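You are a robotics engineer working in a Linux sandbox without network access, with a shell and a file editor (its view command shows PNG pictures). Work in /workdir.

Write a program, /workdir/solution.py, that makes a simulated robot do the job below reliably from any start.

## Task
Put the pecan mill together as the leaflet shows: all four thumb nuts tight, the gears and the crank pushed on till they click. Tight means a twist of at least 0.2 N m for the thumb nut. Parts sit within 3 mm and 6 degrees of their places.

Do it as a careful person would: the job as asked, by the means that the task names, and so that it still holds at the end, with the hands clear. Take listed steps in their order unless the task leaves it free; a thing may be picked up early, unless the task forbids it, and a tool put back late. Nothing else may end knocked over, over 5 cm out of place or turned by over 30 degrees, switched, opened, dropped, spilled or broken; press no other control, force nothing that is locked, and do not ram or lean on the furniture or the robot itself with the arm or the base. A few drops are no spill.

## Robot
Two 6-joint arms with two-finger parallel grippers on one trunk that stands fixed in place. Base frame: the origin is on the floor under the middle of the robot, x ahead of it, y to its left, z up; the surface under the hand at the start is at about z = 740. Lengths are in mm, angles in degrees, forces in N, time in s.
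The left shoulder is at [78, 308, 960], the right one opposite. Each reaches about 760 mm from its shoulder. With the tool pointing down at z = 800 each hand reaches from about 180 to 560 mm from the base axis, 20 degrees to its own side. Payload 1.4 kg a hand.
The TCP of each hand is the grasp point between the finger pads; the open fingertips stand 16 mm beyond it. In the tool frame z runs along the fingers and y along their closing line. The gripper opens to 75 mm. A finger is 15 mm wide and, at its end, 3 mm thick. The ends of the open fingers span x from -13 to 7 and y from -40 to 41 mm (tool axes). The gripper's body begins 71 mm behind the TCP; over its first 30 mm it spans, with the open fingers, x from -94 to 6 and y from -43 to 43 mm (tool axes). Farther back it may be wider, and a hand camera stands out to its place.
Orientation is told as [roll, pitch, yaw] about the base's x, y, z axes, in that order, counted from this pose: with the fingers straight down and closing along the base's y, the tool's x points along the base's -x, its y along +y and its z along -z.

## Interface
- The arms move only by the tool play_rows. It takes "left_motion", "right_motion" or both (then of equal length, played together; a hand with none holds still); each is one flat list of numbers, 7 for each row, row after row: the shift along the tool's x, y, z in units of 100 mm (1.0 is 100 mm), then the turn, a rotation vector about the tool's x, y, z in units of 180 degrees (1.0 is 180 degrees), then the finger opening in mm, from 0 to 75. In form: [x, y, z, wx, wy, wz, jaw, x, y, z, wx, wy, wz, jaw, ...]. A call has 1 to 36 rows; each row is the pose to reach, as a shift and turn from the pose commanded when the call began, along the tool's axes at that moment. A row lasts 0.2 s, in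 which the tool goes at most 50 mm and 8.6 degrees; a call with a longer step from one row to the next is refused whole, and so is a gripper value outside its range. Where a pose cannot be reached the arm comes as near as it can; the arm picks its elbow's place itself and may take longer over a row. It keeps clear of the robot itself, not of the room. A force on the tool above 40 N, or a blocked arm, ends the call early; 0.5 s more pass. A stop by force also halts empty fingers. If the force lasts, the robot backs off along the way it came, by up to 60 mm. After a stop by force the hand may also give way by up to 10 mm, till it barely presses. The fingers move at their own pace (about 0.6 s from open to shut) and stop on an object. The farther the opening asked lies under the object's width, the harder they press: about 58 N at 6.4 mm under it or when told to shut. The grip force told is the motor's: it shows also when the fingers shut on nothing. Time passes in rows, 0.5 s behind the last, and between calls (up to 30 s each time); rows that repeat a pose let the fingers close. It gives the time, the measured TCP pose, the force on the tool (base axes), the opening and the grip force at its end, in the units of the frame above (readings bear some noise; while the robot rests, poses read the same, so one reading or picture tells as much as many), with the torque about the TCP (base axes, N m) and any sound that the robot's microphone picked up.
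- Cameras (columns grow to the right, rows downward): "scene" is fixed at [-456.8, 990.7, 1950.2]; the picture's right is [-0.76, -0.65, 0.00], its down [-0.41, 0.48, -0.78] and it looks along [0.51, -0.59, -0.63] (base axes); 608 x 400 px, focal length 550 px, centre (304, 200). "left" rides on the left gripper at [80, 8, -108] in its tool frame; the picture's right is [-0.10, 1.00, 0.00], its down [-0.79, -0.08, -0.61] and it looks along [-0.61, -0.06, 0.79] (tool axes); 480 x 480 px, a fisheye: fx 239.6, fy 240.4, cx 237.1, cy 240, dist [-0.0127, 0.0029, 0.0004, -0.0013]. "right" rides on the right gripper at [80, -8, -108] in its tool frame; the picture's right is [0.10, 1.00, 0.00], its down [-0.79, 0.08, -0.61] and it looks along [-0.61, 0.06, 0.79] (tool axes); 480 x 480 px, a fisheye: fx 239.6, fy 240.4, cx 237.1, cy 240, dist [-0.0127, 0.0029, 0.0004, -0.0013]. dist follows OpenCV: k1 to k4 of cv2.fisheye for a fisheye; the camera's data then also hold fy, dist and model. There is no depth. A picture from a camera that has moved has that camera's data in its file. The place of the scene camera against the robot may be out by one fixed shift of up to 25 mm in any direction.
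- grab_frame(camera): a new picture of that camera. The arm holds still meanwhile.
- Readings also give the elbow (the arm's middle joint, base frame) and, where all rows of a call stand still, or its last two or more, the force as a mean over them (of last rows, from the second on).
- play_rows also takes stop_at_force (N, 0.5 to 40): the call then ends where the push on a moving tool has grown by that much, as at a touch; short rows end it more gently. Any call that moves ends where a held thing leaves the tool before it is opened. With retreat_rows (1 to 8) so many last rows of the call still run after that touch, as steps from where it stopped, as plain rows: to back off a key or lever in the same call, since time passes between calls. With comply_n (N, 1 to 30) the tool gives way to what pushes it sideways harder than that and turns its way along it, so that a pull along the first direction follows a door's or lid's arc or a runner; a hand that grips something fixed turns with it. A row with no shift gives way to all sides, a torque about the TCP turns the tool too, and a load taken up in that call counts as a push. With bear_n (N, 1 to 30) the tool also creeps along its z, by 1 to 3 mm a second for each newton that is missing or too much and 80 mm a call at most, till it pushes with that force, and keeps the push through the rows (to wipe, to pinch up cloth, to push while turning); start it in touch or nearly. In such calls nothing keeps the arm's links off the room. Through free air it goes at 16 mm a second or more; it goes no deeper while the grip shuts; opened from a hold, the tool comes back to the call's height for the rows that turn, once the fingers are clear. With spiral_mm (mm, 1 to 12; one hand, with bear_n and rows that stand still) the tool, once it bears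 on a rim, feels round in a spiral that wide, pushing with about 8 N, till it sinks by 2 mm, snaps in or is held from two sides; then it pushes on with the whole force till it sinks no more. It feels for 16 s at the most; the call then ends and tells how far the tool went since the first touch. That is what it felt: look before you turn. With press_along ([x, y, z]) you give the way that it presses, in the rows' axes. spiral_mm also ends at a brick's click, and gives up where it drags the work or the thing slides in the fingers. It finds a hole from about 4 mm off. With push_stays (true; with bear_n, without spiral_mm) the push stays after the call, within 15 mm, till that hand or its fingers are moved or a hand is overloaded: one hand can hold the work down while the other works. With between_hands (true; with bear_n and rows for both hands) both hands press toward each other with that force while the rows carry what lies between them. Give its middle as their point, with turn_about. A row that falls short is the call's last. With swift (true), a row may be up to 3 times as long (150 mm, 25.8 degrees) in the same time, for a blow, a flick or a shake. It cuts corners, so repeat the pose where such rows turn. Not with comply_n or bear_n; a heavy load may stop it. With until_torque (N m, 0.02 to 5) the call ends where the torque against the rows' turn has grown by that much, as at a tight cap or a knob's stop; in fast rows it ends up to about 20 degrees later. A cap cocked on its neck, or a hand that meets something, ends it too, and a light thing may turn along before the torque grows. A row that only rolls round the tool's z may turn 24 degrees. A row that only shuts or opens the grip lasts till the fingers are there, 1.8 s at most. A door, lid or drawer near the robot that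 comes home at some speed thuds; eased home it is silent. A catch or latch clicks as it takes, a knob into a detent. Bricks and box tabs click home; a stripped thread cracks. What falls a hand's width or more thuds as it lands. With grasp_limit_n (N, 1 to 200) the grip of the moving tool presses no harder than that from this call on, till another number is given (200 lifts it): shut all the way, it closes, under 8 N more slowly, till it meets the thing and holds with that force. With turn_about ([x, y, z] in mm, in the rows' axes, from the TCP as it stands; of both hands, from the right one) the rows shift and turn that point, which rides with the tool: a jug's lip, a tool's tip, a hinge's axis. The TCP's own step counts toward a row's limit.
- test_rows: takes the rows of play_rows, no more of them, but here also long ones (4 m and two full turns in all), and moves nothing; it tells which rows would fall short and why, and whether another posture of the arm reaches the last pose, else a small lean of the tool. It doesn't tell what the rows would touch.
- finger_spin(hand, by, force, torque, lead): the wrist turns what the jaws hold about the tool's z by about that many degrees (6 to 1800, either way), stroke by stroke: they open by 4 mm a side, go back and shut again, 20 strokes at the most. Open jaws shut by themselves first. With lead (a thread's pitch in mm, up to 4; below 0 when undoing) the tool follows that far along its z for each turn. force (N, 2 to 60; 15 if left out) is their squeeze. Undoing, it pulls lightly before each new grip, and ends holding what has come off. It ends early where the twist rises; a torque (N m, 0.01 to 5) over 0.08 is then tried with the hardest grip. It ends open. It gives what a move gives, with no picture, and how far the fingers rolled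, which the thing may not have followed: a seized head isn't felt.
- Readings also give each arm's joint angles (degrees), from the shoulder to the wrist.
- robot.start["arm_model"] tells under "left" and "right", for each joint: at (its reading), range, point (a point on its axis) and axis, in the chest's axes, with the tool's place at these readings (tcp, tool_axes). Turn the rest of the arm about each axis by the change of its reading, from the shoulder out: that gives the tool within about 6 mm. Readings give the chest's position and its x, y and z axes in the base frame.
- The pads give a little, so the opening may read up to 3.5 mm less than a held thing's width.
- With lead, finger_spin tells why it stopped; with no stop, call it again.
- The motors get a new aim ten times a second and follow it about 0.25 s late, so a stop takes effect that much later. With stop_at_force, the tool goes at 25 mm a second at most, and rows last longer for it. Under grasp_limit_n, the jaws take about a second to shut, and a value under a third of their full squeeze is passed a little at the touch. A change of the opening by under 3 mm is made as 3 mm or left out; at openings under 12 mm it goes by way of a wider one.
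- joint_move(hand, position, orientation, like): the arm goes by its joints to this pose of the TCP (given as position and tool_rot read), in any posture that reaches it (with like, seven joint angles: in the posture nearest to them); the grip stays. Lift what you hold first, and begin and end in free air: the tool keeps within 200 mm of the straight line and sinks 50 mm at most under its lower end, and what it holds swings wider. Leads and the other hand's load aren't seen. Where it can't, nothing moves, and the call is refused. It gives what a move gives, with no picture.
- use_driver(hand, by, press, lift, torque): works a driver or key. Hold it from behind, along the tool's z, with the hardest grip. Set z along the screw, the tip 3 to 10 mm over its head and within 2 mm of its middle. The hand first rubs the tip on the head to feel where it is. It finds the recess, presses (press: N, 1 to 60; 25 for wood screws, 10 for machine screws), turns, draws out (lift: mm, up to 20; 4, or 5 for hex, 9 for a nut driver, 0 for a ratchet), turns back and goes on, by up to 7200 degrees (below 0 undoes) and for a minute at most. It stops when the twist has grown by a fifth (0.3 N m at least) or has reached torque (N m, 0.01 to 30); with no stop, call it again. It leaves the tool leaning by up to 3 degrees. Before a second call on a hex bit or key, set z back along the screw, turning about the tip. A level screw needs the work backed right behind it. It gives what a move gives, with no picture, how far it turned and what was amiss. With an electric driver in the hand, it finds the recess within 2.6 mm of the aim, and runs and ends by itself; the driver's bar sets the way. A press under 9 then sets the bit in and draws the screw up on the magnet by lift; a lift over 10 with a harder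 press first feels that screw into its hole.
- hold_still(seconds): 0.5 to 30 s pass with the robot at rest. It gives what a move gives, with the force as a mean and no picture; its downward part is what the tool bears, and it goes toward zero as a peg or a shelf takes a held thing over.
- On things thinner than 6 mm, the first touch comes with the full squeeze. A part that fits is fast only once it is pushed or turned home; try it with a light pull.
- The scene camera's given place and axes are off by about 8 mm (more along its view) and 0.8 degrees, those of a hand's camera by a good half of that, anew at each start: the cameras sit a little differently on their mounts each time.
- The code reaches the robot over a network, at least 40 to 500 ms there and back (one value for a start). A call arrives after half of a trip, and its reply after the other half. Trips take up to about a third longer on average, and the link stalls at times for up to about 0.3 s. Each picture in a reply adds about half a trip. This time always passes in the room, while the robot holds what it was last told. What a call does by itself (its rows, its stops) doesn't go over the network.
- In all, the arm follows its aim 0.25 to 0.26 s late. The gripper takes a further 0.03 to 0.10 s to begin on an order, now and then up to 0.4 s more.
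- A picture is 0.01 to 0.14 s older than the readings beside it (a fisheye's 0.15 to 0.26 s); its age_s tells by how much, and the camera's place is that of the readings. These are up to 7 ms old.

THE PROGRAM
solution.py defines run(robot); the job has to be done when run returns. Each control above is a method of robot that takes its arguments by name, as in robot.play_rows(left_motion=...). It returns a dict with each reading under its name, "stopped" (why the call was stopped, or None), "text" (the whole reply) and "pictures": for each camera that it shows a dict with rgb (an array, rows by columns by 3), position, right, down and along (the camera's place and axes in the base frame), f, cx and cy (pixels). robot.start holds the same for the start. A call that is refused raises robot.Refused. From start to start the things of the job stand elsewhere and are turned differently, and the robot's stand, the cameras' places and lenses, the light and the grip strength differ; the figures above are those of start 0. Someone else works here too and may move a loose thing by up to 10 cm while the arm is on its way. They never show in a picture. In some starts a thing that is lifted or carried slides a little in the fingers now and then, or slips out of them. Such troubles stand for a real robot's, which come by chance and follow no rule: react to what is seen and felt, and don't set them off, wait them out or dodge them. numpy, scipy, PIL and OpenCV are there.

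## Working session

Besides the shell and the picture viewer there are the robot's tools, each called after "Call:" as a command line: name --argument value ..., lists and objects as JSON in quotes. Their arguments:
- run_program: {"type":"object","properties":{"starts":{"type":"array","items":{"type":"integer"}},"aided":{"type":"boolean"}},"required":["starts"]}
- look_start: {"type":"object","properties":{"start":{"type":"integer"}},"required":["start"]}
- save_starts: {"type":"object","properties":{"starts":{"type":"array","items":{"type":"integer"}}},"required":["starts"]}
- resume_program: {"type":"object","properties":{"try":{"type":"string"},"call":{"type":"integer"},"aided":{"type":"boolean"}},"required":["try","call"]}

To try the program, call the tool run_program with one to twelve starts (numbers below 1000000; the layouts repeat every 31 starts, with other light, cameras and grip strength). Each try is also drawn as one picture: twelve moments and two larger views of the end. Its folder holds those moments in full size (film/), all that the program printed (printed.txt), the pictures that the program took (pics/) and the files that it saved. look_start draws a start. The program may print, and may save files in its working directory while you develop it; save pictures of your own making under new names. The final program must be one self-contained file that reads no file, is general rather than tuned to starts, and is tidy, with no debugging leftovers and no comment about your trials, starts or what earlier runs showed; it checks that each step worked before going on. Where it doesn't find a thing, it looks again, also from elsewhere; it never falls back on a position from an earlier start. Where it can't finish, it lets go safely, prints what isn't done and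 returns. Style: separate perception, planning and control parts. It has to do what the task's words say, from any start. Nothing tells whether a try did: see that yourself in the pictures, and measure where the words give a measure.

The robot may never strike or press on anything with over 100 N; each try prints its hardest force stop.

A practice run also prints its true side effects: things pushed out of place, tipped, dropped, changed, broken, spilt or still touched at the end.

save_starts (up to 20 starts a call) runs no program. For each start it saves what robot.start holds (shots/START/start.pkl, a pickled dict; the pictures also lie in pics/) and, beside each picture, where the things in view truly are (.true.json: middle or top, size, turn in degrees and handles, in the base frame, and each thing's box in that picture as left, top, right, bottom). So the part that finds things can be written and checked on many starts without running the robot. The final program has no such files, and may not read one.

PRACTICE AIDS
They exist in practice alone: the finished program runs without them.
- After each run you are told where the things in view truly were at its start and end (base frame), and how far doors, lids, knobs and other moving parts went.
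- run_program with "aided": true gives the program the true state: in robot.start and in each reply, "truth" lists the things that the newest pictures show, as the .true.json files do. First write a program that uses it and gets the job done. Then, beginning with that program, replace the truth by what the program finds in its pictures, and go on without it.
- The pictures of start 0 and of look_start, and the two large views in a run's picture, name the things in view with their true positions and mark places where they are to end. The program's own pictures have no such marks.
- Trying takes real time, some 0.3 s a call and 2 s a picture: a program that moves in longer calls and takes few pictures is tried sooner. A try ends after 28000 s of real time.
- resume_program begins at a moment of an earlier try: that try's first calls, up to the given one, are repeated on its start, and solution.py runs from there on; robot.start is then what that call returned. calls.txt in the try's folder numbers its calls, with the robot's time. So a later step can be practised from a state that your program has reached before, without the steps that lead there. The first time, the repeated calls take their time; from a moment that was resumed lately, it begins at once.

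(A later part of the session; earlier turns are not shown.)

```bash
cd /workdir; cat src/40_arms* src/42_bench* src/44_sights*
```

```text
# ---------------------------------------------------------------- the arms: kinematics and calibration

SIDES = {"left": 1, "right": -1}
OPEN = 75.0
LIMITS = np.array([[-148, 173], [-88, 118], [2, 175], [-88, 88], [2, 178], [-118, 118]], float)
UPPER_ARM, FOREARM, FOREARM_BEND, WRIST, TOOL_OUT, TOOL_ASIDE = 264.0, 252.24, np.radians(13.76), 74.0, 166.0, 44.0


def arm_base(side):
    return np.array([60.0, 300.0 * side, 960.0])


def chain(side, joints):
    """For joint angles: the places of shoulder, elbow, wrist bend and wrist centre, and the tool's pose."""
    swing_, shoulder, elbow, bend, wave, roll = np.moveaxis(np.radians(joints), -1, 0)[..., None]
    out = np.cos(swing_) * X - side * np.sin(swing_) * Y

    def lean(angle):
        return out * np.sin(angle) + Z * np.cos(angle)

    pitch = shoulder + elbow + bend
    links = np.cumsum([arm_base(side) + 20 * out, UPPER_ARM * lean(shoulder),
                       FOREARM * lean(shoulder + elbow - FOREARM_BEND), WRIST * lean(pitch)], axis=0)
    z = lean(pitch) * np.sin(wave) - side * np.cross(Z, out) * np.cos(wave)
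    x = lean(pitch + np.pi / 2)
    x = x * np.cos(roll) - side * np.cross(z, x) * np.sin(roll)
    tool = np.zeros(x.shape[:-1] + (4, 4))
    tool[..., :3, :] = np.stack([x, np.cross(z, x), z, links[3] + TOOL_OUT * z + TOOL_ASIDE * x], axis=-1)
    tool[..., 3, 3] = 1
    return np.moveaxis(links, 0, -2), tool


def solve(side, tool):
    """Joint angles for tool poses; not a number where the arm is too short."""
    x, z = tool[..., :3, 0], tool[..., :3, 2]
    wrist = tool[..., :3, 3] - TOOL_OUT * z - TOOL_ASIDE * x - arm_base(side)
    out = unit(wrist * (1, 1, 0))
    pitch = np.arctan2(np.sum(z * out, -1), z[..., 2]) % (2 * np.pi)
    wave = np.arccos(np.clip(-side * np.sum(z * np.cross(Z, out), -1), -1, 1))
    u, v = np.sum(wrist * out, -1) - 20 - WRIST * np.sin(pitch), wrist[..., 2] - WRIST * np.cos(pitch)
    cosine = (u * u + v * v - UPPER_ARM ** 2 - FOREARM ** 2) / (2 * UPPER_ARM * FOREARM)
    fold = np.arccos(np.where(abs(cosine) <= 1, cosine, np.nan))
    shoulder = np.arctan2(u, v) - np.arctan2(FOREARM * np.sin(fold), UPPER_ARM + FOREARM * np.cos(fold))
    elbow = fold + FOREARM_BEND
    x0 = out * np.cos(pitch)[..., None] - Z * np.sin(pitch)[..., None]
    roll = np.arctan2(np.sum(np.cross(x0, x) * z, -1), np.sum(x0 * x, -1))
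    swing_ = np.arctan2(-side * out[..., 1], out[..., 0])
    return np.degrees(np.stack([swing_, shoulder, elbow, pitch - shoulder - elbow, wave, -side * roll], axis=-1))


def leeway(joints):
    """Degrees left to the nearest joint limit or to the stretched elbow."""
    room = np.minimum(joints - LIMITS[:, 0], LIMITS[:, 1] - joints)
    room[..., 2] = np.minimum(room[..., 2], (joints[..., 2] - 18) / 2)
    return np.nan_to_num(room.min(axis=-1), nan=-99.0)


def jacobian(side, joints):
    """Shift (m) and turn (rad) of the tool, in base axes, for each radian of each joint."""
    tools = chain(side, joints + np.vstack([np.zeros(6), 0.01 * np.eye(6)]))[1]
    turns = Rotation.from_matrix(tools[1:, :3, :3] @ tools[0, :3, :3].T).as_rotvec()
    return np.c_[(tools[1:, :3, 3] - tools[0, :3, 3]) / 1000, turns].T / np.radians(0.01)


class Arm:
    """Where a hand truly is for given readings. Its errors: joint offsets, two sags and a step of the tool."""

    EXPECTED = np.r_[0, -0.3, -1.6, 0, 0, 0, 0.25, 1.4, np.zeros(6)]
    DOUBT = np.r_[1.5, 1.5, 1.5, 2.5, 2.5, 2.5, 0.15, 0.5, 1.0, 0.7, 1.0, 0.2, 0.2, 0.3]

    def __init__(self, side, mount):
        self.side, self.errors = side, self.EXPECTED.copy()
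        self.told_mount = self.mount = mount

    @staticmethod
    def _offsets(joints, errors):
        angles = np.radians(np.cumsum(joints[..., 1:4], axis=-1))
        fore = np.sin(angles[..., 1] - FOREARM_BEND) + 0.5 * np.sin(angles[..., 2]) * np.sin(np.radians(joints[..., 4]))
        offsets = np.zeros(joints.shape) + errors[:6]
        offsets[..., 1] += errors[6] * (1.5 * np.sin(angles[..., 0]) + fore)
        offsets[..., 2] += errors[7] * fore
        return offsets

    def tool(self, joints, errors=None):
        errors = self.errors if errors is None else errors
        return chain(self.side, joints + self._offsets(joints, errors))[1] @ step_pose(errors[8:])

    def joints(self, tool):
        true = solve(self.side, tool @ inv(step_pose(self.errors[8:])))
        return true - self._offsets(true - self._offsets(true, self.errors), self.errors)


def camera_doubt(place, millimetres, degrees):
    """The doubt about a thing's place, in its own axes, that comes from a doubt about the camera's."""
    carry = adjoint(inv(place))
    return carry @ spread(*[millimetres] * 3, *[degrees] * 3) @ carry.T


def bench_doubt(place, sideways, upward, yaw, tilt=0.3):
    """The doubt, in its own axes, about the place of a thing that lies on the bench."""
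    carry = adjoint(pose(rotation=place[:3, :3].T))
    return carry @ spread(sideways, sideways, upward, tilt, tilt, yaw) @ carry.T


def fit_noise(fit):
    """The doubt that a fit leaves, in the thing's axes: a thing's size tells its distance only roughly."""
    ray = inv(fit.place)[:3, 3]
    noise = inv(fit.info + 1e-4 * np.eye(6)) + camera_doubt(fit.place, 0.7, 0.2)
    noise[:3, :3] += np.outer(ray, ray) * (0.012 if fit.count > 300 else 0.04) ** 2
    return noise


def merge(place, doubt, measures):
    """The likeliest place for a guess and for measured places, each with its doubt; outliers count less."""
    steps = np.array([pose_step(inv(place) @ seen) for seen, _ in measures])
    weights, step = inv(np.array([noise for _, noise in measures])), np.zeros(6)
    for slack in (1e4, 100, 20, 10):
        counted = weights / (1 + np.einsum("ni,nij,nj->n", steps - step, weights, steps - step) / slack)[:, None, None]
        step = np.linalg.solve(inv(doubt) + counted.sum(axis=0), np.einsum("nij,nj->i", counted, steps))
    return place @ step_pose(step)


class Landmark:
    """A thing at rest on the bench. Sightings may still shift it and turn it about the upright."""

    def __init__(self, place, height_doubt=0.3):
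        self.first, self.step, self.doubt = place, np.zeros(4), np.array([40, 40, height_doubt, 15])

    def moved(self, step):
        return pose(self.first[:3, 3] + step[:3], turn(Z, step[3]) @ self.first[:3, :3])

    @property
    def place(self):
        return self.moved(self.step)


Sighting = namedtuple("Sighting", "arm joints landmark place weight")


class Calibration:
    """Fits both arms' errors and the landmarks' places to all sightings so far."""

    def __init__(self, arms):
        self.arms, self.sightings = list(arms), []
        self.doubts = {arm: spread(*Arm.DOUBT) for arm in arms}

    def add(self, view, landmark, fit):
        self.sightings.append(Sighting(view.arm, view.joints, landmark, fit.place, inv(fit_noise(fit))))

    def forget(self, landmark):
        self.sightings = [s for s in self.sightings if s.landmark is not landmark]

    @staticmethod
    def _cameras(arm, joints):
        """A camera's poses for the arm's errors as they are, and with each of them a little greater."""
        trials = arm.errors + 0.01 * np.eye(len(arm.errors) + 1)[:, 1:]
        return np.array([arm.tool(joints, errors) for errors in trials]) @ arm.mount

    def solve(self, rounds=2):
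        marks = list(dict.fromkeys(s.landmark for s in self.sightings))
        size = len(Arm.DOUBT)
        firm = np.concatenate([Arm.DOUBT] * 2 + [mark.doubt for mark in marks]) ** -2.0
        for _ in range(rounds):
            drift = np.concatenate([arm.errors - Arm.EXPECTED for arm in self.arms] + [mark.step for mark in marks])
            normal, pull = np.diag(firm), -firm * drift
            places = np.array([[mark.moved(mark.step + d) for d in 0.01 * np.eye(5)[:, 1:]] for mark in marks])
            for k, arm in enumerate(self.arms):
                seen = [s for s in self.sightings if s.arm is arm]
                if not seen:
                    continue
                which = np.array([marks.index(s.landmark) for s in seen])
                cameras = self._cameras(arm, np.array([s.joints for s in seen])) @ np.array([s.place for s in seen])
                there = inv(places[which]).swapaxes(0, 1)
                misses = pose_step(np.concatenate([there[0] @ cameras, there[1:] @ cameras[0]]))
                rates = ((misses[0] - misses[1:]) / 0.01).swapaxes(0, 1)
                for s, index, miss, rate in zip(seen, which, misses[0], rates):
                    columns = np.r_[k * size:(k + 1) * size, 2 * size + 4 * index + np.arange(4)]
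                    weighed = rate @ s.weight / (1 + miss @ s.weight @ miss / 10)
                    normal[np.ix_(columns, columns)] += weighed @ rate.T
                    pull[columns] += weighed @ miss
            doubt = inv(normal)
            step = doubt @ pull
            for k, arm in enumerate(self.arms):
                own = slice(k * size, (k + 1) * size)
                arm.errors, self.doubts[arm] = arm.errors + step[own], doubt[own, own]
            for mark, change in zip(marks, step[2 * size:].reshape(-1, 4)):
                mark.step = mark.step + change

    def doubt(self, view, place):
        """The doubt, in its own axes, about where a thing at a known place shows in a picture."""
        seen = inv(self._cameras(view.arm, view.joints)) @ place
        rates = pose_step(inv(seen[0]) @ seen[1:]) / 0.01
        return rates.T @ self.doubts[view.arm] @ rates + camera_doubt(seen[0], 0.8, 0.3)
# ---------------------------------------------------------------- perception: the mill and the parts on the bench

def fit_mount(view):
    """Finds how a camera sits on its hand, from a picture of the open fingers."""
    told = inv(view.arm.told_mount)
    doubt = camera_doubt(told, 6, 0.35)
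    return max((fit_shape(view, view.fingers, told, doubt, (), (14, 10, 6, 3, 2, 2), shift(z=z) @ told) for z in (-10, 0, 10)),
               key=lambda fit: fit.score)


def redness(view):
    red, green, _ = np.moveaxis(np.float32(view.rgb), 2, 0)
    return np.clip(((red - green) / (red + green + 12) - 0.25) * 10, -1, 1) * view.open_sight


def bench_grid(pitch, z=TABLE, low=(100, -720), high=(900, 720)):
    return np.stack(np.meshgrid(np.arange(low[0], high[0], pitch), np.arange(low[1], high[1], pitch), z, indexing="ij"), -1)


def spot_mill(views):
    """The spot on the bench above which all pictures show the most red, and how surely they do."""
    grid = bench_grid(12, TABLE + np.array([30, 70, 110]))
    votes = sum(view.sample(view.project(apply(inv(view.camera), grid)), redness(view)) for view in views)
    votes = cv2.GaussianBlur(votes.mean(axis=2) / len(views), (0, 0), 3)
    best = np.unravel_index(votes.argmax(), votes.shape)
    return grid[best][0] * (1, 1, 0) + TABLE * Z, votes[best]


def upright(place, z=TABLE):
    return flat_pose(*place[:2, 3], yaw_of(place), z)


def outline_mill(views, spot):
    """The frame's place at which its outline covers the red of the pictures best, but for a half turn."""
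    evidence = [redness(view) for view in views]

    def judge(place):
        slid = [slide_onto(view, FRAME, inv(view.camera) @ place, red, 36) for view, red in zip(views, evidence)]
        moved = np.median([(view.camera @ seen)[:3, 3] for view, (seen, _) in zip(views, slid)], axis=0)
        return sum(cover for _, cover in slid), flat_pose(*moved[:2], yaw_of(place), TABLE)

    place = pose(spot)
    for turns in (range(0, 180, 15), (-8, -4, 0, 4, 8)):
        place = max((judge(place @ spin(Z, a)) for a in turns), key=lambda found: found[0])[1]
    return place


def fit_mill(view, place, doubt, screens=(), search=True):
    """Fits the frame in one picture, near a place on the bench."""
    guess, screens = inv(view.camera) @ place, [view.hand, *screens]
    best = fit_shape(view, FRAME, guess, doubt, screens, (6, 4, 3, 2))
    for roll in (0, -4, 4) if search else ():
        if best.score < 0.55:
            start = slide_onto(view, FRAME, pose(rotation=turn(guess[:3, 3], roll)) @ guess, redness(view), 40)[0]
            best = max(best, fit_shape(view, FRAME, guess, doubt, screens, (12, 8, 5, 3, 2, 2), start), key=lambda f: f.score)
    return best


def find_mill(views, spot, calibration):
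    """The frame as a landmark; its sightings calibrate the arms. None if the pictures do not show it."""
    rough, doubt = outline_mill(views, spot), spread(25, 25, 25, 5, 5, 6)
    trials = [[fit_mill(view, rough @ spin(Z, a), doubt) for view in views] for a in (0, 180)]
    fits = max(trials, key=lambda fits: sum(fit.score ** 2 for fit in fits))
    good = [(view, fit) for view, fit in zip(views, fits) if fit.score > 0.4]
    if len(good) < 3:
        return None
    mill = Landmark(upright(good[0][0].camera @ good[0][1].place))
    for view, fit in good:
        calibration.add(view, mill, fit)
    calibration.solve(5)
    return mill
# ---------------------------------------------------------------- perception: taking stock, and close looks

def take_stock(views, wanted, bench, calibration, around=None):
    """Looks for so many parts of each kind, all over the bench or round a spot.

    Returns the finds, and the spots at which something nearly matched.
    """
    things = bench.things() + [(CHEST, np.eye(4))]
    window = () if around is None else (around[:2] - 220, around[:2] + 220)
    votes, found, doubtful = PaintVotes(views, [things[0], things[-1]], *window), [], []
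    for kind, count in wanted.items():
        finds = find_parts(kind, count, votes, views, things, calibration)
        sure = [find for find in finds if find.score > 1]
        found, things = found + sure, things + [(kind.shape, find.place) for find in sure]
        doubtful += [find.place[:3, 3] for find in finds if find.score <= 1]
    return found, doubtful


def settle(finds, calibration):
    """Calibrates the arms on found parts as well, and gives the places that follow."""
    marks = [Landmark(find.place, find.kind.lift) for find in finds]
    for mark, find in zip(marks, finds):
        for view, fit in find.sightings:
            if fit.score > 0.45:
                calibration.add(view, mark, fit)
    calibration.solve(3)
    return [mark.place for mark in marks]


def least_seen(views, bench, count, around=None):
    """The free spots within reach, or round a spot, that the pictures show the worst."""
    grid, things = bench_grid(CELL, TABLE + 10)[:, :, 0], bench.things() + [(CHEST, np.eye(4))]
    seen = 0.0
    for view in views:
        points = apply(inv(view.camera), grid)
        seen = seen + view.sample(view.project(points), np.uint8(sight_lines(view, things))) / np.linalg.norm(points, axis=-1) ** 4
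    near = np.min([np.linalg.norm(CELLS - arm_base(side)[:2], axis=-1) for side in SIGNS], axis=0) < 750
    near &= around is None or np.linalg.norm(CELLS - around[:2], axis=-1) < 170
    taken = np.any([footprint(thing) for thing in things[:-1]], axis=0)
    free = near & (distance_transform_edt(~bench.top) < 120 / CELL) & (distance_transform_edt(~taken) > 12 / CELL)
    seen = np.where(free & (bench.clutter[0][0].depth(grid.reshape(-1, 3) + 40 * Z).reshape(free.shape) > 0), seen, np.inf)
    for _ in range(count):
        spot = grid[np.unravel_index(seen.argmin(), seen.shape)]
        seen = np.where(np.linalg.norm(grid - spot, axis=-1) < 130, np.inf, seen)
        yield spot


def sight_part(view, kind, place, things, doubt):
    """Where a part is, near a place, by one picture from close by; and how well it matches: above 1 is a match."""
    screens = screens_for(view, near_things(things, place[:3, 3]))
    fit = search_shape(view, kind.shape, inv(view.camera) @ place, doubt, screens, 24)
    score = (fit.score + 0.3 * paint_match(view, kind.shape, fit.place, screens)) / kind.pass_mark
    note(view, f"{kind.name} {score:.2f} {fit.count}", (kind.shape, fit.place, screens))  #D
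    return view.camera @ fit.place, score


def sight_held(view, kind, tool, usual):
    """The hand's pose in the axes of the part that it holds, its match, and whether the part has slid in the fingers."""
    guess, carry, screens = inv(tool @ view.arm.mount), adjoint(tool), [view.hand]
    reaches = (4, 3, 2) if kind.shape.radius < 30 else (10, 6, 3, 2)
    best = kept = fit_shape(view, kind.shape, guess, carry @ spread(2, 0.4, 2, 1.5, 4, 1.5) @ carry.T, screens, reaches)
    for angle in (0, 12, -12, 24, -24, 36, -36) if kept.score < 0.85 * usual else ():
        turned = inv(view.arm.mount) @ spin(Y, angle) @ inv(tool)
        slid = search_shape(view, kind.shape, turned, carry @ spread(6, 0.6, 6, 2, 6, 2) @ carry.T, screens, 20)
        best = max(best, slid._replace(score=slid.score - 0.08 - abs(angle) / 600), key=lambda fit: fit.score)
    return inv(view.arm.mount @ best.place), best.score, best is not kept


FRAME_WITH_HOPPER = Shape(frame_pieces() + [piece.moved(shift(z=TOP)) for piece in hopper_pieces()], 4.0)


def sight_mill(view, bench, calibration, held=(), sideways=3.0, yaw=1.0):
    """Where the mill stands by one picture from close by, and how well it matches."""
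    shape = FRAME_WITH_HOPPER if HOPPER_SEAT in bench.seated else FRAME
    screens = screens_for(view, near_things(bench.things(HOPPER_SEAT)[1:], bench.mill[:3, 3]) + list(held))
    guess, doubt = inv(view.camera) @ bench.mill, calibration.doubt(view, bench.mill) + bench_doubt(bench.mill, sideways, 0.5, yaw)
    fit = fit_shape(view, shape, guess, doubt, screens, (8, 5, 3, 2, 2))
    for angle in (0, -4 * yaw, 4 * yaw):
        if fit.score < 0.55:
            start = likely_shifts(view, shape, guess @ spin(Z, angle), screens, 36, 1)[0][0]
            fit = max(fit, fit_shape(view, shape, guess, 4 * doubt, screens, (10, 6, 3, 2, 2), start), key=lambda f: f.score)
    note(view, f"mill {fit.score:.2f} {fit.count}", (shape, fit.place, screens), *[(s, inv(view.camera) @ p, [view.hand]) for s, p in held])  #D
    return view.camera @ fit.place, fit.score
```

```bash
cd /workdir; cat src/45_kit* src/48_bench* src/50_planning*
```

```text
# ---------------------------------------------------------------- planning: how parts are held and where they go

Grip = namedtuple("Grip", "tool width cost")
Rest = namedtuple("Rest", "place period")  # a part's place over a spot of the bench, and the turn that leaves it alike
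SPINS = np.array([spin(Z, a) for a in range(0, 360, 15)])
FINGER_PADS = ((-3, 0, 0), (-1, 0, 8))


def carried(poses, balls):
    """The balls at each of the poses."""
    centres = balls[:, :3] @ poses[..., :3, :3].swapaxes(-1, -2) + poses[..., None, :3, 3]
    return np.concatenate([centres, np.broadcast_to(balls[:, 3:], centres.shape[:-1] + (1,))], axis=-1)


def pinches(spot, closing, width, pads=FINGER_PADS, cost=0.0, either_way=False):
    """Grips with the pads on a spot of a part, closing along an axis, the fingers coming from all round it."""
    y = unit(closing)
    x = unit(np.cross(y, Z if abs(y[2]) < 0.9 else X))
    base = pose(spot, np.c_[x, y, np.cross(x, y)])
    return [Grip(base @ spin(Z, flip) @ spin(Y, angle) @ shift(*np.negative(pad)), width, cost + pad[2] / 16)
            for flip in ((0, 180) if either_way else (0,)) for angle in range(0, 360, 10) for pad in pads]


class Kind:
    """A kind of part: its shape, the turns that leave it alike, the ways that it can lie, and the grips that it allows."""

    def __init__(self, name, pieces, turns, rests, grips, pass_mark, weight, pitch=2.0, lift=0.3, skew_limit=12):
        self.name, self.shape, self.turns, self.rests = name, Shape(pieces, pitch), np.array(turns), rests
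        self.pass_mark, self.weight, self.lift, self.skew_limit = pass_mark, weight, lift, skew_limit
        skin = Shape(pieces, 7.0).outline(1e4 * unit((1, 2, 3)))[0]
        self.balls = np.c_[skin, np.full(len(skin), 1.5)]
        self.grips = [g for g in grips if self._clears(carried(g.tool, hand_balls(g.width + 6)))]
        lying = carried(rests[0].place @ np.array([g.tool for g in self.grips]), hand_balls(40))
        self.handy = (lying[..., 2] - lying[..., 3]).min(axis=1) > 1.5  # the grips that the bench top leaves room for

    def _clears(self, balls):
        return np.min(self.shape.depth(balls[:, :3]) - balls[:, 3]) > 0.3


@lru_cache(maxsize=None)
def hand_balls(jaw):
    """Balls (x, y, z, radius; tool axes) that fill the fingers, the gripper's body and its camera."""
    balls = []
    sections = np.array(FINGER[::-1])
    for z in (14, 11, 7, 3, -1, -5, -10, -15, -21, -28, -36, -46, -58):
        back, front, thick = [np.interp(z, sections[:, 0], sections[:, k]) for k in (1, 2, 3)]
        for x in np.linspace(back + thick / 2, front - thick / 2, 5):
            balls += [(x, side * (jaw + thick) / 2, z, thick / 2) for side in SIGNS]
    balls += [(x, y, -82, 17) for x in (-82, -56, -30, -5) for y in (-32, -11, 11, 32)]
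    balls += [(-44, 0, z, 38) for z in (-110, -135, -166)] + [(x, 0, -110, 13) for x in (5, 20, 35, 50, 65)]
    return np.array(balls + [(80, y, -108, 22) for y in (-8, 8)])


def bearing_kind(paint, height, notched_on_top):
    grips = [g for x, cost in ((0, 0), (-8, 0.3), (8, 0.3), (-32, 2), (32, 2))
             for g in pinches((x, 0, height - 7), Y, 10, ((-3, 0, 8),), cost)]
    grips += [g for x in (-32, 32) for g in pinches((x, 0, height / 2), Z, height, ((0, 0, 12),), 2, True)]
    rests = [Rest(shift(), 180), Rest(shift(y=height / 2, z=5) @ LEVEL, 360)]
    return Kind(f"{paint} bearing", bearing_pieces(paint, height, notched_on_top), SPINS[::12], rests, grips, 0.76, 0.2,
                lift=3, skew_limit=48)


def roller_kind(name, paint, crank_end):
    ends = [Grip(pose((dx, 0, 24), np.diag([-1, 1, -1])) @ spin(Z, flip), 65, 0) for flip in (0, 180) for dx in (-3, 0, 3)]
    return Kind(name, roller_pieces(paint, crank_end), [spin(Y, a) for a in range(0, 360, 6)],
                [Rest(shift(z=z), 360) for z in (29, 18)], ends + pinches((0, 0, 0), X, 36, ((-3, 0, 2),), 1), 0.63, 3.0, lift=4)


def hopper_kind():
    wall = pinches((0, -35.5, 48), (0, 0.984, 0.179), 3.2, ((-3, 0, 2),), either_way=True)
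    grips = wall + [g._replace(tool=spin(Z, 90) @ g.tool) for g in wall]
    return Kind("hopper", hopper_pieces(), SPINS[::12], [Rest(shift(), 180)], grips, 0.7, 3.4, pitch=3)


def box_kind():
    grips = [g for i in SIGNS for g in pinches((i * 33.9, -22, 32), X, 3.2, ((-3, 0, 3),), either_way=True)]
    grips += [g for i in SIGNS for g in pinches((i * 19, -39.4, 32), Y, 3.2, ((-3, 0, 3),), 0.5, either_way=True)]
    grips += [g for a in range(0, 360, 20) for g in pinches((0, -54.5, 21), turn(Y, a) @ X, 15, ((-1, 0, 9),), 1)]
    return Kind("catch box", box_pieces(), SPINS[:1], [Rest(shift(), 360)], grips, 0.64, 0.8, pitch=3)


def head_on(grip):
    """True for a grip on a hub that can push hard along the hub's axis."""
    return grip.tool[2, 2] < -0.86 and np.hypot(*grip.tool[:2, 3]) < 12


def gear_kind(paint, weight):
    grips = [g for g in pinches((0, 0, 16), Y, 20, ((-1, 0, 9), (0, 0, 11), (0, 0, 13))) if head_on(g)]
    return Kind(f"{paint} gear", gear_pieces(paint), SPINS, [Rest(shift(), 0)], grips, 0.72, weight)


def crank_kind():
    rests = [Rest(shift(y=30, z=10.6) @ spin(Y, 90 * i) @ shift(z=-20), 360) for i in SIGNS] + [Rest(shift(y=30), 360)]
    grips = pinches((0, -59, 32), Y, 20, ((-3, 0, 6), (-3, 0, 9)), 1, either_way=True)
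    grips += [g for a in (0, 45, 90, 135) for g in pinches((0, 0, 12), turn(Z, a) @ Y, 21, ((0, 0, 10),), either_way=True)]
    return Kind("crank", crank_pieces(), SPINS[:1], rests, grips, 0.76, 0.8)


def frame_kind():
    webs = [g for i in SIGNS for y in (-15, 0, 15) for z in (122, 137)
            for g in pinches((47 * i, y, z), X, 6, ((-3, 0, 0),), (abs(y) + z - 122) / 30, True)]
    walls = [g for x, y in STUDS for g in pinches((x, y, 135), Y, 18, ((-3, 0, 0),), 1.5, True)]
    return Kind("mill frame", frame_pieces(), SPINS[:1], [Rest(shift(), 360)], webs + walls, 0.5, 25.0, pitch=4)


def knobbed_kind(name, pieces, height, width):
    grips = [g for a in (0, 30, 60) for g in pinches((0, 0, height), turn(Z, a) @ Y, width)]
    return Kind(name, pieces, SPINS[::6], [Rest(shift(), 90)], grips, 0.76, 0.3)


MILL, BOX, HOPPER, CRANK = frame_kind(), box_kind(), hopper_kind(), crank_kind()
WHITE, BLUE = bearing_kind("white", 25, True), bearing_kind("blue", 34.5, False)
BLACK_ROLLER, SILVER_ROLLER = roller_kind("black roller", "black", False), roller_kind("silver roller", "silver", True)
ROLLERS = BLACK_ROLLER, SILVER_ROLLER
BLACK_GEAR, BRASS_GEAR = gear_kind("black", 0.3), gear_kind("brass", 1.0)
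GUARD, LID = knobbed_kind("finger guard", guard_pieces(), 37, 13.6), knobbed_kind("hopper lid", lid_pieces(), 31, 24)
NUT = Kind("thumb nut", nut_pieces(), SPINS, [Rest(shift(), 0)], pinches((0, 0, 11), Y, 26, ((0, 0, 7), (0, 0, 10))), 0.97, 0.1)
KIT = {BLUE: 2, BRASS_GEAR: 1, BLACK_GEAR: 1, HOPPER: 1, LID: 1, BLACK_ROLLER: 1, SILVER_ROLLER: 1, CRANK: 1, GUARD: 1, NUT: 4,
       BOX: 1, WHITE: 2}  # those that are easiest to tell come first


class Seat:
    """A part's place in the mill's axes, the way that it comes from (up to where it is free), how far short of its
    place it stops before it is screwed or pressed home, the grips that serve, and by how much it must come from above."""

    def __init__(self, kind, place, lead, short=0.0, serves=lambda grip: True, rise=0.0):
        self.kind, self.place, self.out, self.lead = kind, place, unit(lead), np.linalg.norm(lead) - short
        self.hover = (self.lead + 12) * self.out + rise * Z  # where the hand takes aim
        self.serves, self.serving = serves, np.array([serves(grip) for grip in kind.grips])
        self.twist = 9.0 if kind in (BLACK_GEAR, BRASS_GEAR) else 1.5  # degrees, to and fro, where it catches
        self.stops = shift(*short * self.out) @ place @ (SPINS if kind is CRANK else kind.turns)


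BOX_START = Seat(BOX, shift(0, -69, 7.5), -49 * Y, rise=16)
BOX_SEAT = Seat(BOX, shift(0, -23, 8), -58 * Y, serves=lambda grip: grip.width == 15)
WHITE_SEATS = [Seat(WHITE, shift(0, y, SILL), 68 * Z) for y in (SLOT_Y, -SLOT_Y)]
ROLLER_SEATS = [Seat(kind, shift(x, 0, AXLE_Z), 45 * Z) for kind, x in zip(ROLLERS, (-AXLE_X, AXLE_X))]
BLUE_SEATS = [Seat(BLUE, shift(0, y, AXLE_Z), 43 * Z) for y in (SLOT_Y, -SLOT_Y)]
HOPPER_SEAT = Seat(HOPPER, shift(z=TOP), 28 * Z)
NUT_SEATS = [Seat(NUT, shift(x, y, TOP + PLATE + 1), 24 * Z, 7) for x, y in STUDS]
PRESS_SEATS = [Seat(BLACK_GEAR, shift(-AXLE_X, -55, AXLE_Z) @ LEVEL, -26 * Y, 3),
               Seat(BRASS_GEAR, shift(AXLE_X, -55, AXLE_Z) @ LEVEL, -43 * Y, 3),
               Seat(CRANK, shift(AXLE_X, -75, AXLE_Z) @ LEVEL, -24 * Y, 3, head_on)]
GUARD_SEAT = Seat(GUARD, shift(z=157), 61 * Z)
LID_SEAT = Seat(LID, shift(z=202), 20 * Z)
LEAFLET = [BOX_SEAT, *WHITE_SEATS, *ROLLER_SEATS, *BLUE_SEATS, HOPPER_SEAT, *NUT_SEATS, *PRESS_SEATS, GUARD_SEAT, LID_SEAT]
# ---------------------------------------------------------------- planning: what is known of the bench

CELLS = bench_grid(CELL)[:, :, 0, :2]


def cell_of(points):
    index = np.round((points[..., :2] - CELLS[0, 0]) / CELL).astype(int)
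    return tuple(np.clip(index[..., k], 0, CELLS.shape[k] - 1) for k in (0, 1))


def footprint(*things):
    """The cells within the convex outline of shapes at their places."""
    rows, columns = cell_of(np.vstack([apply(place, shape.corners) for shape, place in things]))
    return cv2.fillConvexPoly(np.zeros(CELLS.shape[:2], np.uint8), cv2.convexHull(np.int32(np.c_[columns, rows])), 1) > 0


def opened(cells, size):
    return cv2.morphologyEx(np.uint8(cells), cv2.MORPH_OPEN, np.ones((size, size))) > 0


class Clutter:
    """Whatever else stands on the bench, as an obstacle. Wide things are taken to rise away from the robot."""

    def __init__(self, covered):
        height = np.float32(opened(covered, 9))[::2, ::2]
        for row in range(1, len(height)):
            height[row] *= min(1, row) * np.minimum(height[row - 1] + 4 * CELL, 270)
        levels = np.arange(1, 330, 2 * CELL)
        self.distance = np.float16(2 * CELL * distance_transform_edt(height[..., None] < levels) - CELL)
        self.corners = np.array([[*CELLS[0, 0], TABLE], [*CELLS[-1, -1], TABLE + 270]])

    def depth(self, points):
        rows, columns = cell_of(points)
        levels = np.clip(np.round((points[:, 2] - TABLE) / (2 * CELL)).astype(int), 0, self.distance.shape[2] - 1)
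        return self.distance[rows // 2, columns // 2, levels]


class Part:
    def __init__(self, kind, place):
        self.kind, self.place = kind, place


class Bench:
    """The mill's place, the places of its seated parts in its axes, the loose parts, and what else takes up room."""

    def __init__(self, mill):
        self.mill, self.seated, self.loose, self.cradles, self.fixed = mill, {}, [], [], []
        self.covered, self.top, self.clutter = np.zeros(CELLS.shape[:2], bool), np.zeros(CELLS.shape[:2], bool), []

    def add(self, kind, place):
        self.loose.append(Part(kind, place))
        if kind in ROLLERS and place[2, 3] > TABLE + 23.5:
            self.cradles.append((CRADLE, flat_pose(*place[:2, 3], heading(place[:3, 1]) - 90, place[2, 3])))

    def lacking(self, *held):
        """How many parts of each kind are not accounted for."""
        known = [thing.kind for thing in [*self.loose, *self.seated, *held]]
        return {kind: count - known.count(kind) for kind, count in KIT.items() if count > known.count(kind)}

    def things(self, *without):
        """Shapes with their places, but for some loose parts or seats."""
        return ([(FRAME, self.mill)] + self.cradles
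                + [(seat.kind.shape, self.mill @ place) for seat, place in self.seated.items() if seat not in without]
                + [(part.kind.shape, part.place) for part in self.loose if part not in without])

    def obstacles(self, *without):
        return [(ROBOT, np.eye(4))] + self.things(*without)

    def chart(self, bare):
        """Takes note of the cells that do not look bare. Between and behind the known things there surely is bench."""
        things = self.things()
        self.top |= footprint(*things, *[(shape, shift(150, 100 * i) @ place) for shape, place in things for i in SIGNS])
        self.covered = opened(~bare, 2)
        self.clutter = [(Clutter(self.covered & ~footprint(*things)), np.eye(4))]

    def room(self, without=(), kept_free=False):
        """For each cell the distance to the nearest thing; the bench is taken to end just beyond its sure part."""
        taken = self.covered | kept_free | (distance_transform_edt(~self.top) > 12 / CELL)
        for thing in self.things(*without):
            taken |= footprint(thing)
        return CELL * distance_transform_edt(~taken)
# ---------------------------------------------------------------- planning: clearances, grips and routes

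ROBOT = Shape([Piece(p.corners) for p in [box((-90, 155), (-440, 440), (825, 895)), box((-80, 70), (-75, 75), (890, 1700))]
               + [barrel(68, (890, 1030), arm_base(side)[:2]) for side in SIGNS]])


class Balls:
    """Balls as an obstacle."""

    def __init__(self, balls):
        self.balls = balls
        self.corners = np.vstack([balls[:, :3] - balls[:, 3:], balls[:, :3] + balls[:, 3:]])

    def depth(self, points):
        return (cdist(points, self.balls[:, :3]) - self.balls[:, 3]).min(axis=1)


def arm_balls(side, joints):
    """Balls along the forearm and the wrist."""
    shares = np.array([[0, 1, 0, 0], [0, 0.75, 0.25, 0], [0, 0.5, 0.5, 0], [0, 0.25, 0.75, 0], [0, 0, 1, 0], [0, 0, 0.5, 0.5]])
    centres = shares @ chain(side, joints)[0]
    return np.concatenate([centres, np.full(centres.shape[:-1] + (1,), 52.0)], axis=-1)


def clearance(balls, obstacles, enough=30.0, floor=TABLE):
    """For each set of balls its least distance from the bench top and the obstacles (shapes with their places)."""
    least = np.minimum(enough, (balls[..., 2] - balls[..., 3]).min(axis=-1) - floor)
    low, high = (balls[..., :3] - balls[..., 3:]).min(axis=1) - enough, (balls[..., :3] + balls[..., 3:]).max(axis=1) + enough
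    for shape, place in obstacles:
        corners = apply(place, shape.corners)
        sets = np.flatnonzero((least > -3) & np.all((low < corners.max(0)) & (high > corners.min(0)), axis=1))
        if len(sets):
            local, radii = apply(inv(place), balls[sets, :, :3]), balls[sets, :, 3]
            room = np.maximum(shape.corners.min(0) - local, local - shape.corners.max(0)).max(axis=-1) - radii
            near = room < least[sets, None]
            room[near] = np.maximum(room[near], shape.depth(local[near]) - radii[near])
            least[sets] = np.minimum(least[sets], room.min(axis=-1))
    return least


def strain(arm, ways, jaw, obstacles, least=1.0):
    """How awkward each way (a row of tool poses) is for an arm: infinite where it cannot be gone."""
    joints = arm.joints(ways)
    room = leeway(joints).min(axis=-1) - np.where(np.ptp(joints, axis=-2).max(axis=-1) > 70, 99, 0)
    free = np.where(room > 1.5 + least, 30.0, -99.0)
    for k in range(ways.shape[1]):
        left = np.flatnonzero(free > least)
        for some in np.array_split(left, len(left) // 200 + 1) if len(left) else ():
            balls = np.concatenate([carried(ways[some, k], hand_balls(jaw)), arm_balls(arm.side, joints[some, k])], axis=1)
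            free[some] = np.minimum(free[some], clearance(balls, obstacles))
    return np.where(free > least, 8 / np.maximum(room, 1) + 4 / np.maximum(free - least + 1.5, 1), np.inf)


def shifted(tools, steps):
    """Each tool pose moved by each of the steps (base axes)."""
    return np.array([shift(*step) for step in steps]) @ tools[:, None]


def backed(tools, distances):
    """Each tool pose drawn back along its fingers by each of the distances."""
    return tools[:, None] @ np.array([shift(z=-d) for d in distances])


def route(arm, start, goal, balls, obstacles, chance):
    """Joint waypoints from start to goal that keep a hand's balls clear, or None."""
    def room(joints):
        tools = arm.tool(joints)
        return clearance(np.concatenate([carried(tools, balls), arm_balls(arm.side, joints)], axis=1), obstacles)

    def passable(way, wanted):
        steps = np.vstack([np.linspace(a, b, int(abs(b - a).max() / 2) + 2) for a, b in zip(way, way[1:])])
        needs = np.min([end + 1.5 * abs(steps - joints).max(axis=1) - 2 for end, joints in zip(ends, (start, goal))], axis=0)
        return np.all(room(steps) >= np.minimum(needs, wanted))

    def exits(end, wanted):
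        tool = arm.tool(end)
        steps = [70 * Z, 150 * Z, 220 * Z, -70 * tool[:3, 2], 150 * Z - 70 * unit((tool[:3, 3] - arm_base(arm.side)) * (1, 1, 0))]
        legs = [[end - lift * np.eye(6)[1]] for lift in (8, 18, 32)]
        legs += [arm.joints(shifted(tool[None], [step / 2, step])[0]) for step in steps]
        return [[end]] + [[end, *leg] for leg in legs
                          if leeway(np.array(leg)).min() > min(2, leeway(end)) and passable([end, *leg], wanted)]

    def detour(leg):
        joints = leg[-1] + chance.normal((0, -10, 0, 0, 0, 0), 14)
        return leg + [np.clip(joints, LIMITS[:, 0] + 3, LIMITS[:, 1] - 3)] * int(leeway(joints) > -10)

    ends = room(np.array([start, goal]))
    for wanted in (25, 12, 4):
        if passable([start, goal], wanted):
            return [goal]
        outs, ins = exits(start, wanted), exits(goal, wanted)
        pairs = [(out, in_) for out in outs for in_ in ins]
        pairs += [[detour(leg) for leg in pairs[k]] for k in chance.integers(len(pairs), size=80)]
        ways = [out + in_[::-1] for out, in_ in pairs]
        for way in sorted(ways, key=lambda way: np.linalg.norm(np.diff(way, axis=0), axis=1).sum()):
            if passable(way, wanted):
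                return way[1:]
    return None


SURVEY = np.array([[-28, 11, 99, 71, 90, -28], [-21, 40, 57, 71, 89, 59], [14, 38, 60, 67, 91, -76],
                   [42, 32, 68, 68, 91, -28], [26, 39, 58, 68, 89, 66], [21, 7, 103, 70, 90, 21]], float)
PARK = np.array([-45, 0, 105, 70, 90, -15], float)
OVERHEAD = 955.0


def lookouts(arm, target, distances, lowest=OVERHEAD):
    """Joint positions at which a hand's camera sees a spot clear of the fingers."""
    sight = np.array([-0.31, 0, 0.95])
    tools = np.array([pose(target, turn(Z, yaw) @ turn(Y, 180 + pitch) @ turn(X, roll)) @ shift(*-far * sight - arm.mount[:3, 3])
                      for yaw in range(0, 360, 20) for pitch in (-50, -35, -20, -5, 10) for roll in (-30, -15, 0, 15, 30)
                      for far in distances])
    joints = arm.joints(tools)
    balls = np.concatenate([carried(tools, hand_balls(75)), arm_balls(arm.side, joints)], axis=1)
    return joints[(leeway(joints) > 6) & ((balls[..., 2] - balls[..., 3]).min(axis=1) > lowest - 18)]


def spread_out(choices, taken, count):
    """So many of the choices, each as unlike the taken ones as can be."""
    taken = list(taken)
    for _ in range(count if len(choices) else 0):
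        taken.append(choices[np.linalg.norm(choices[:, None] - np.array(taken), axis=2).min(axis=1).argmax()])
        yield taken[-1]
```

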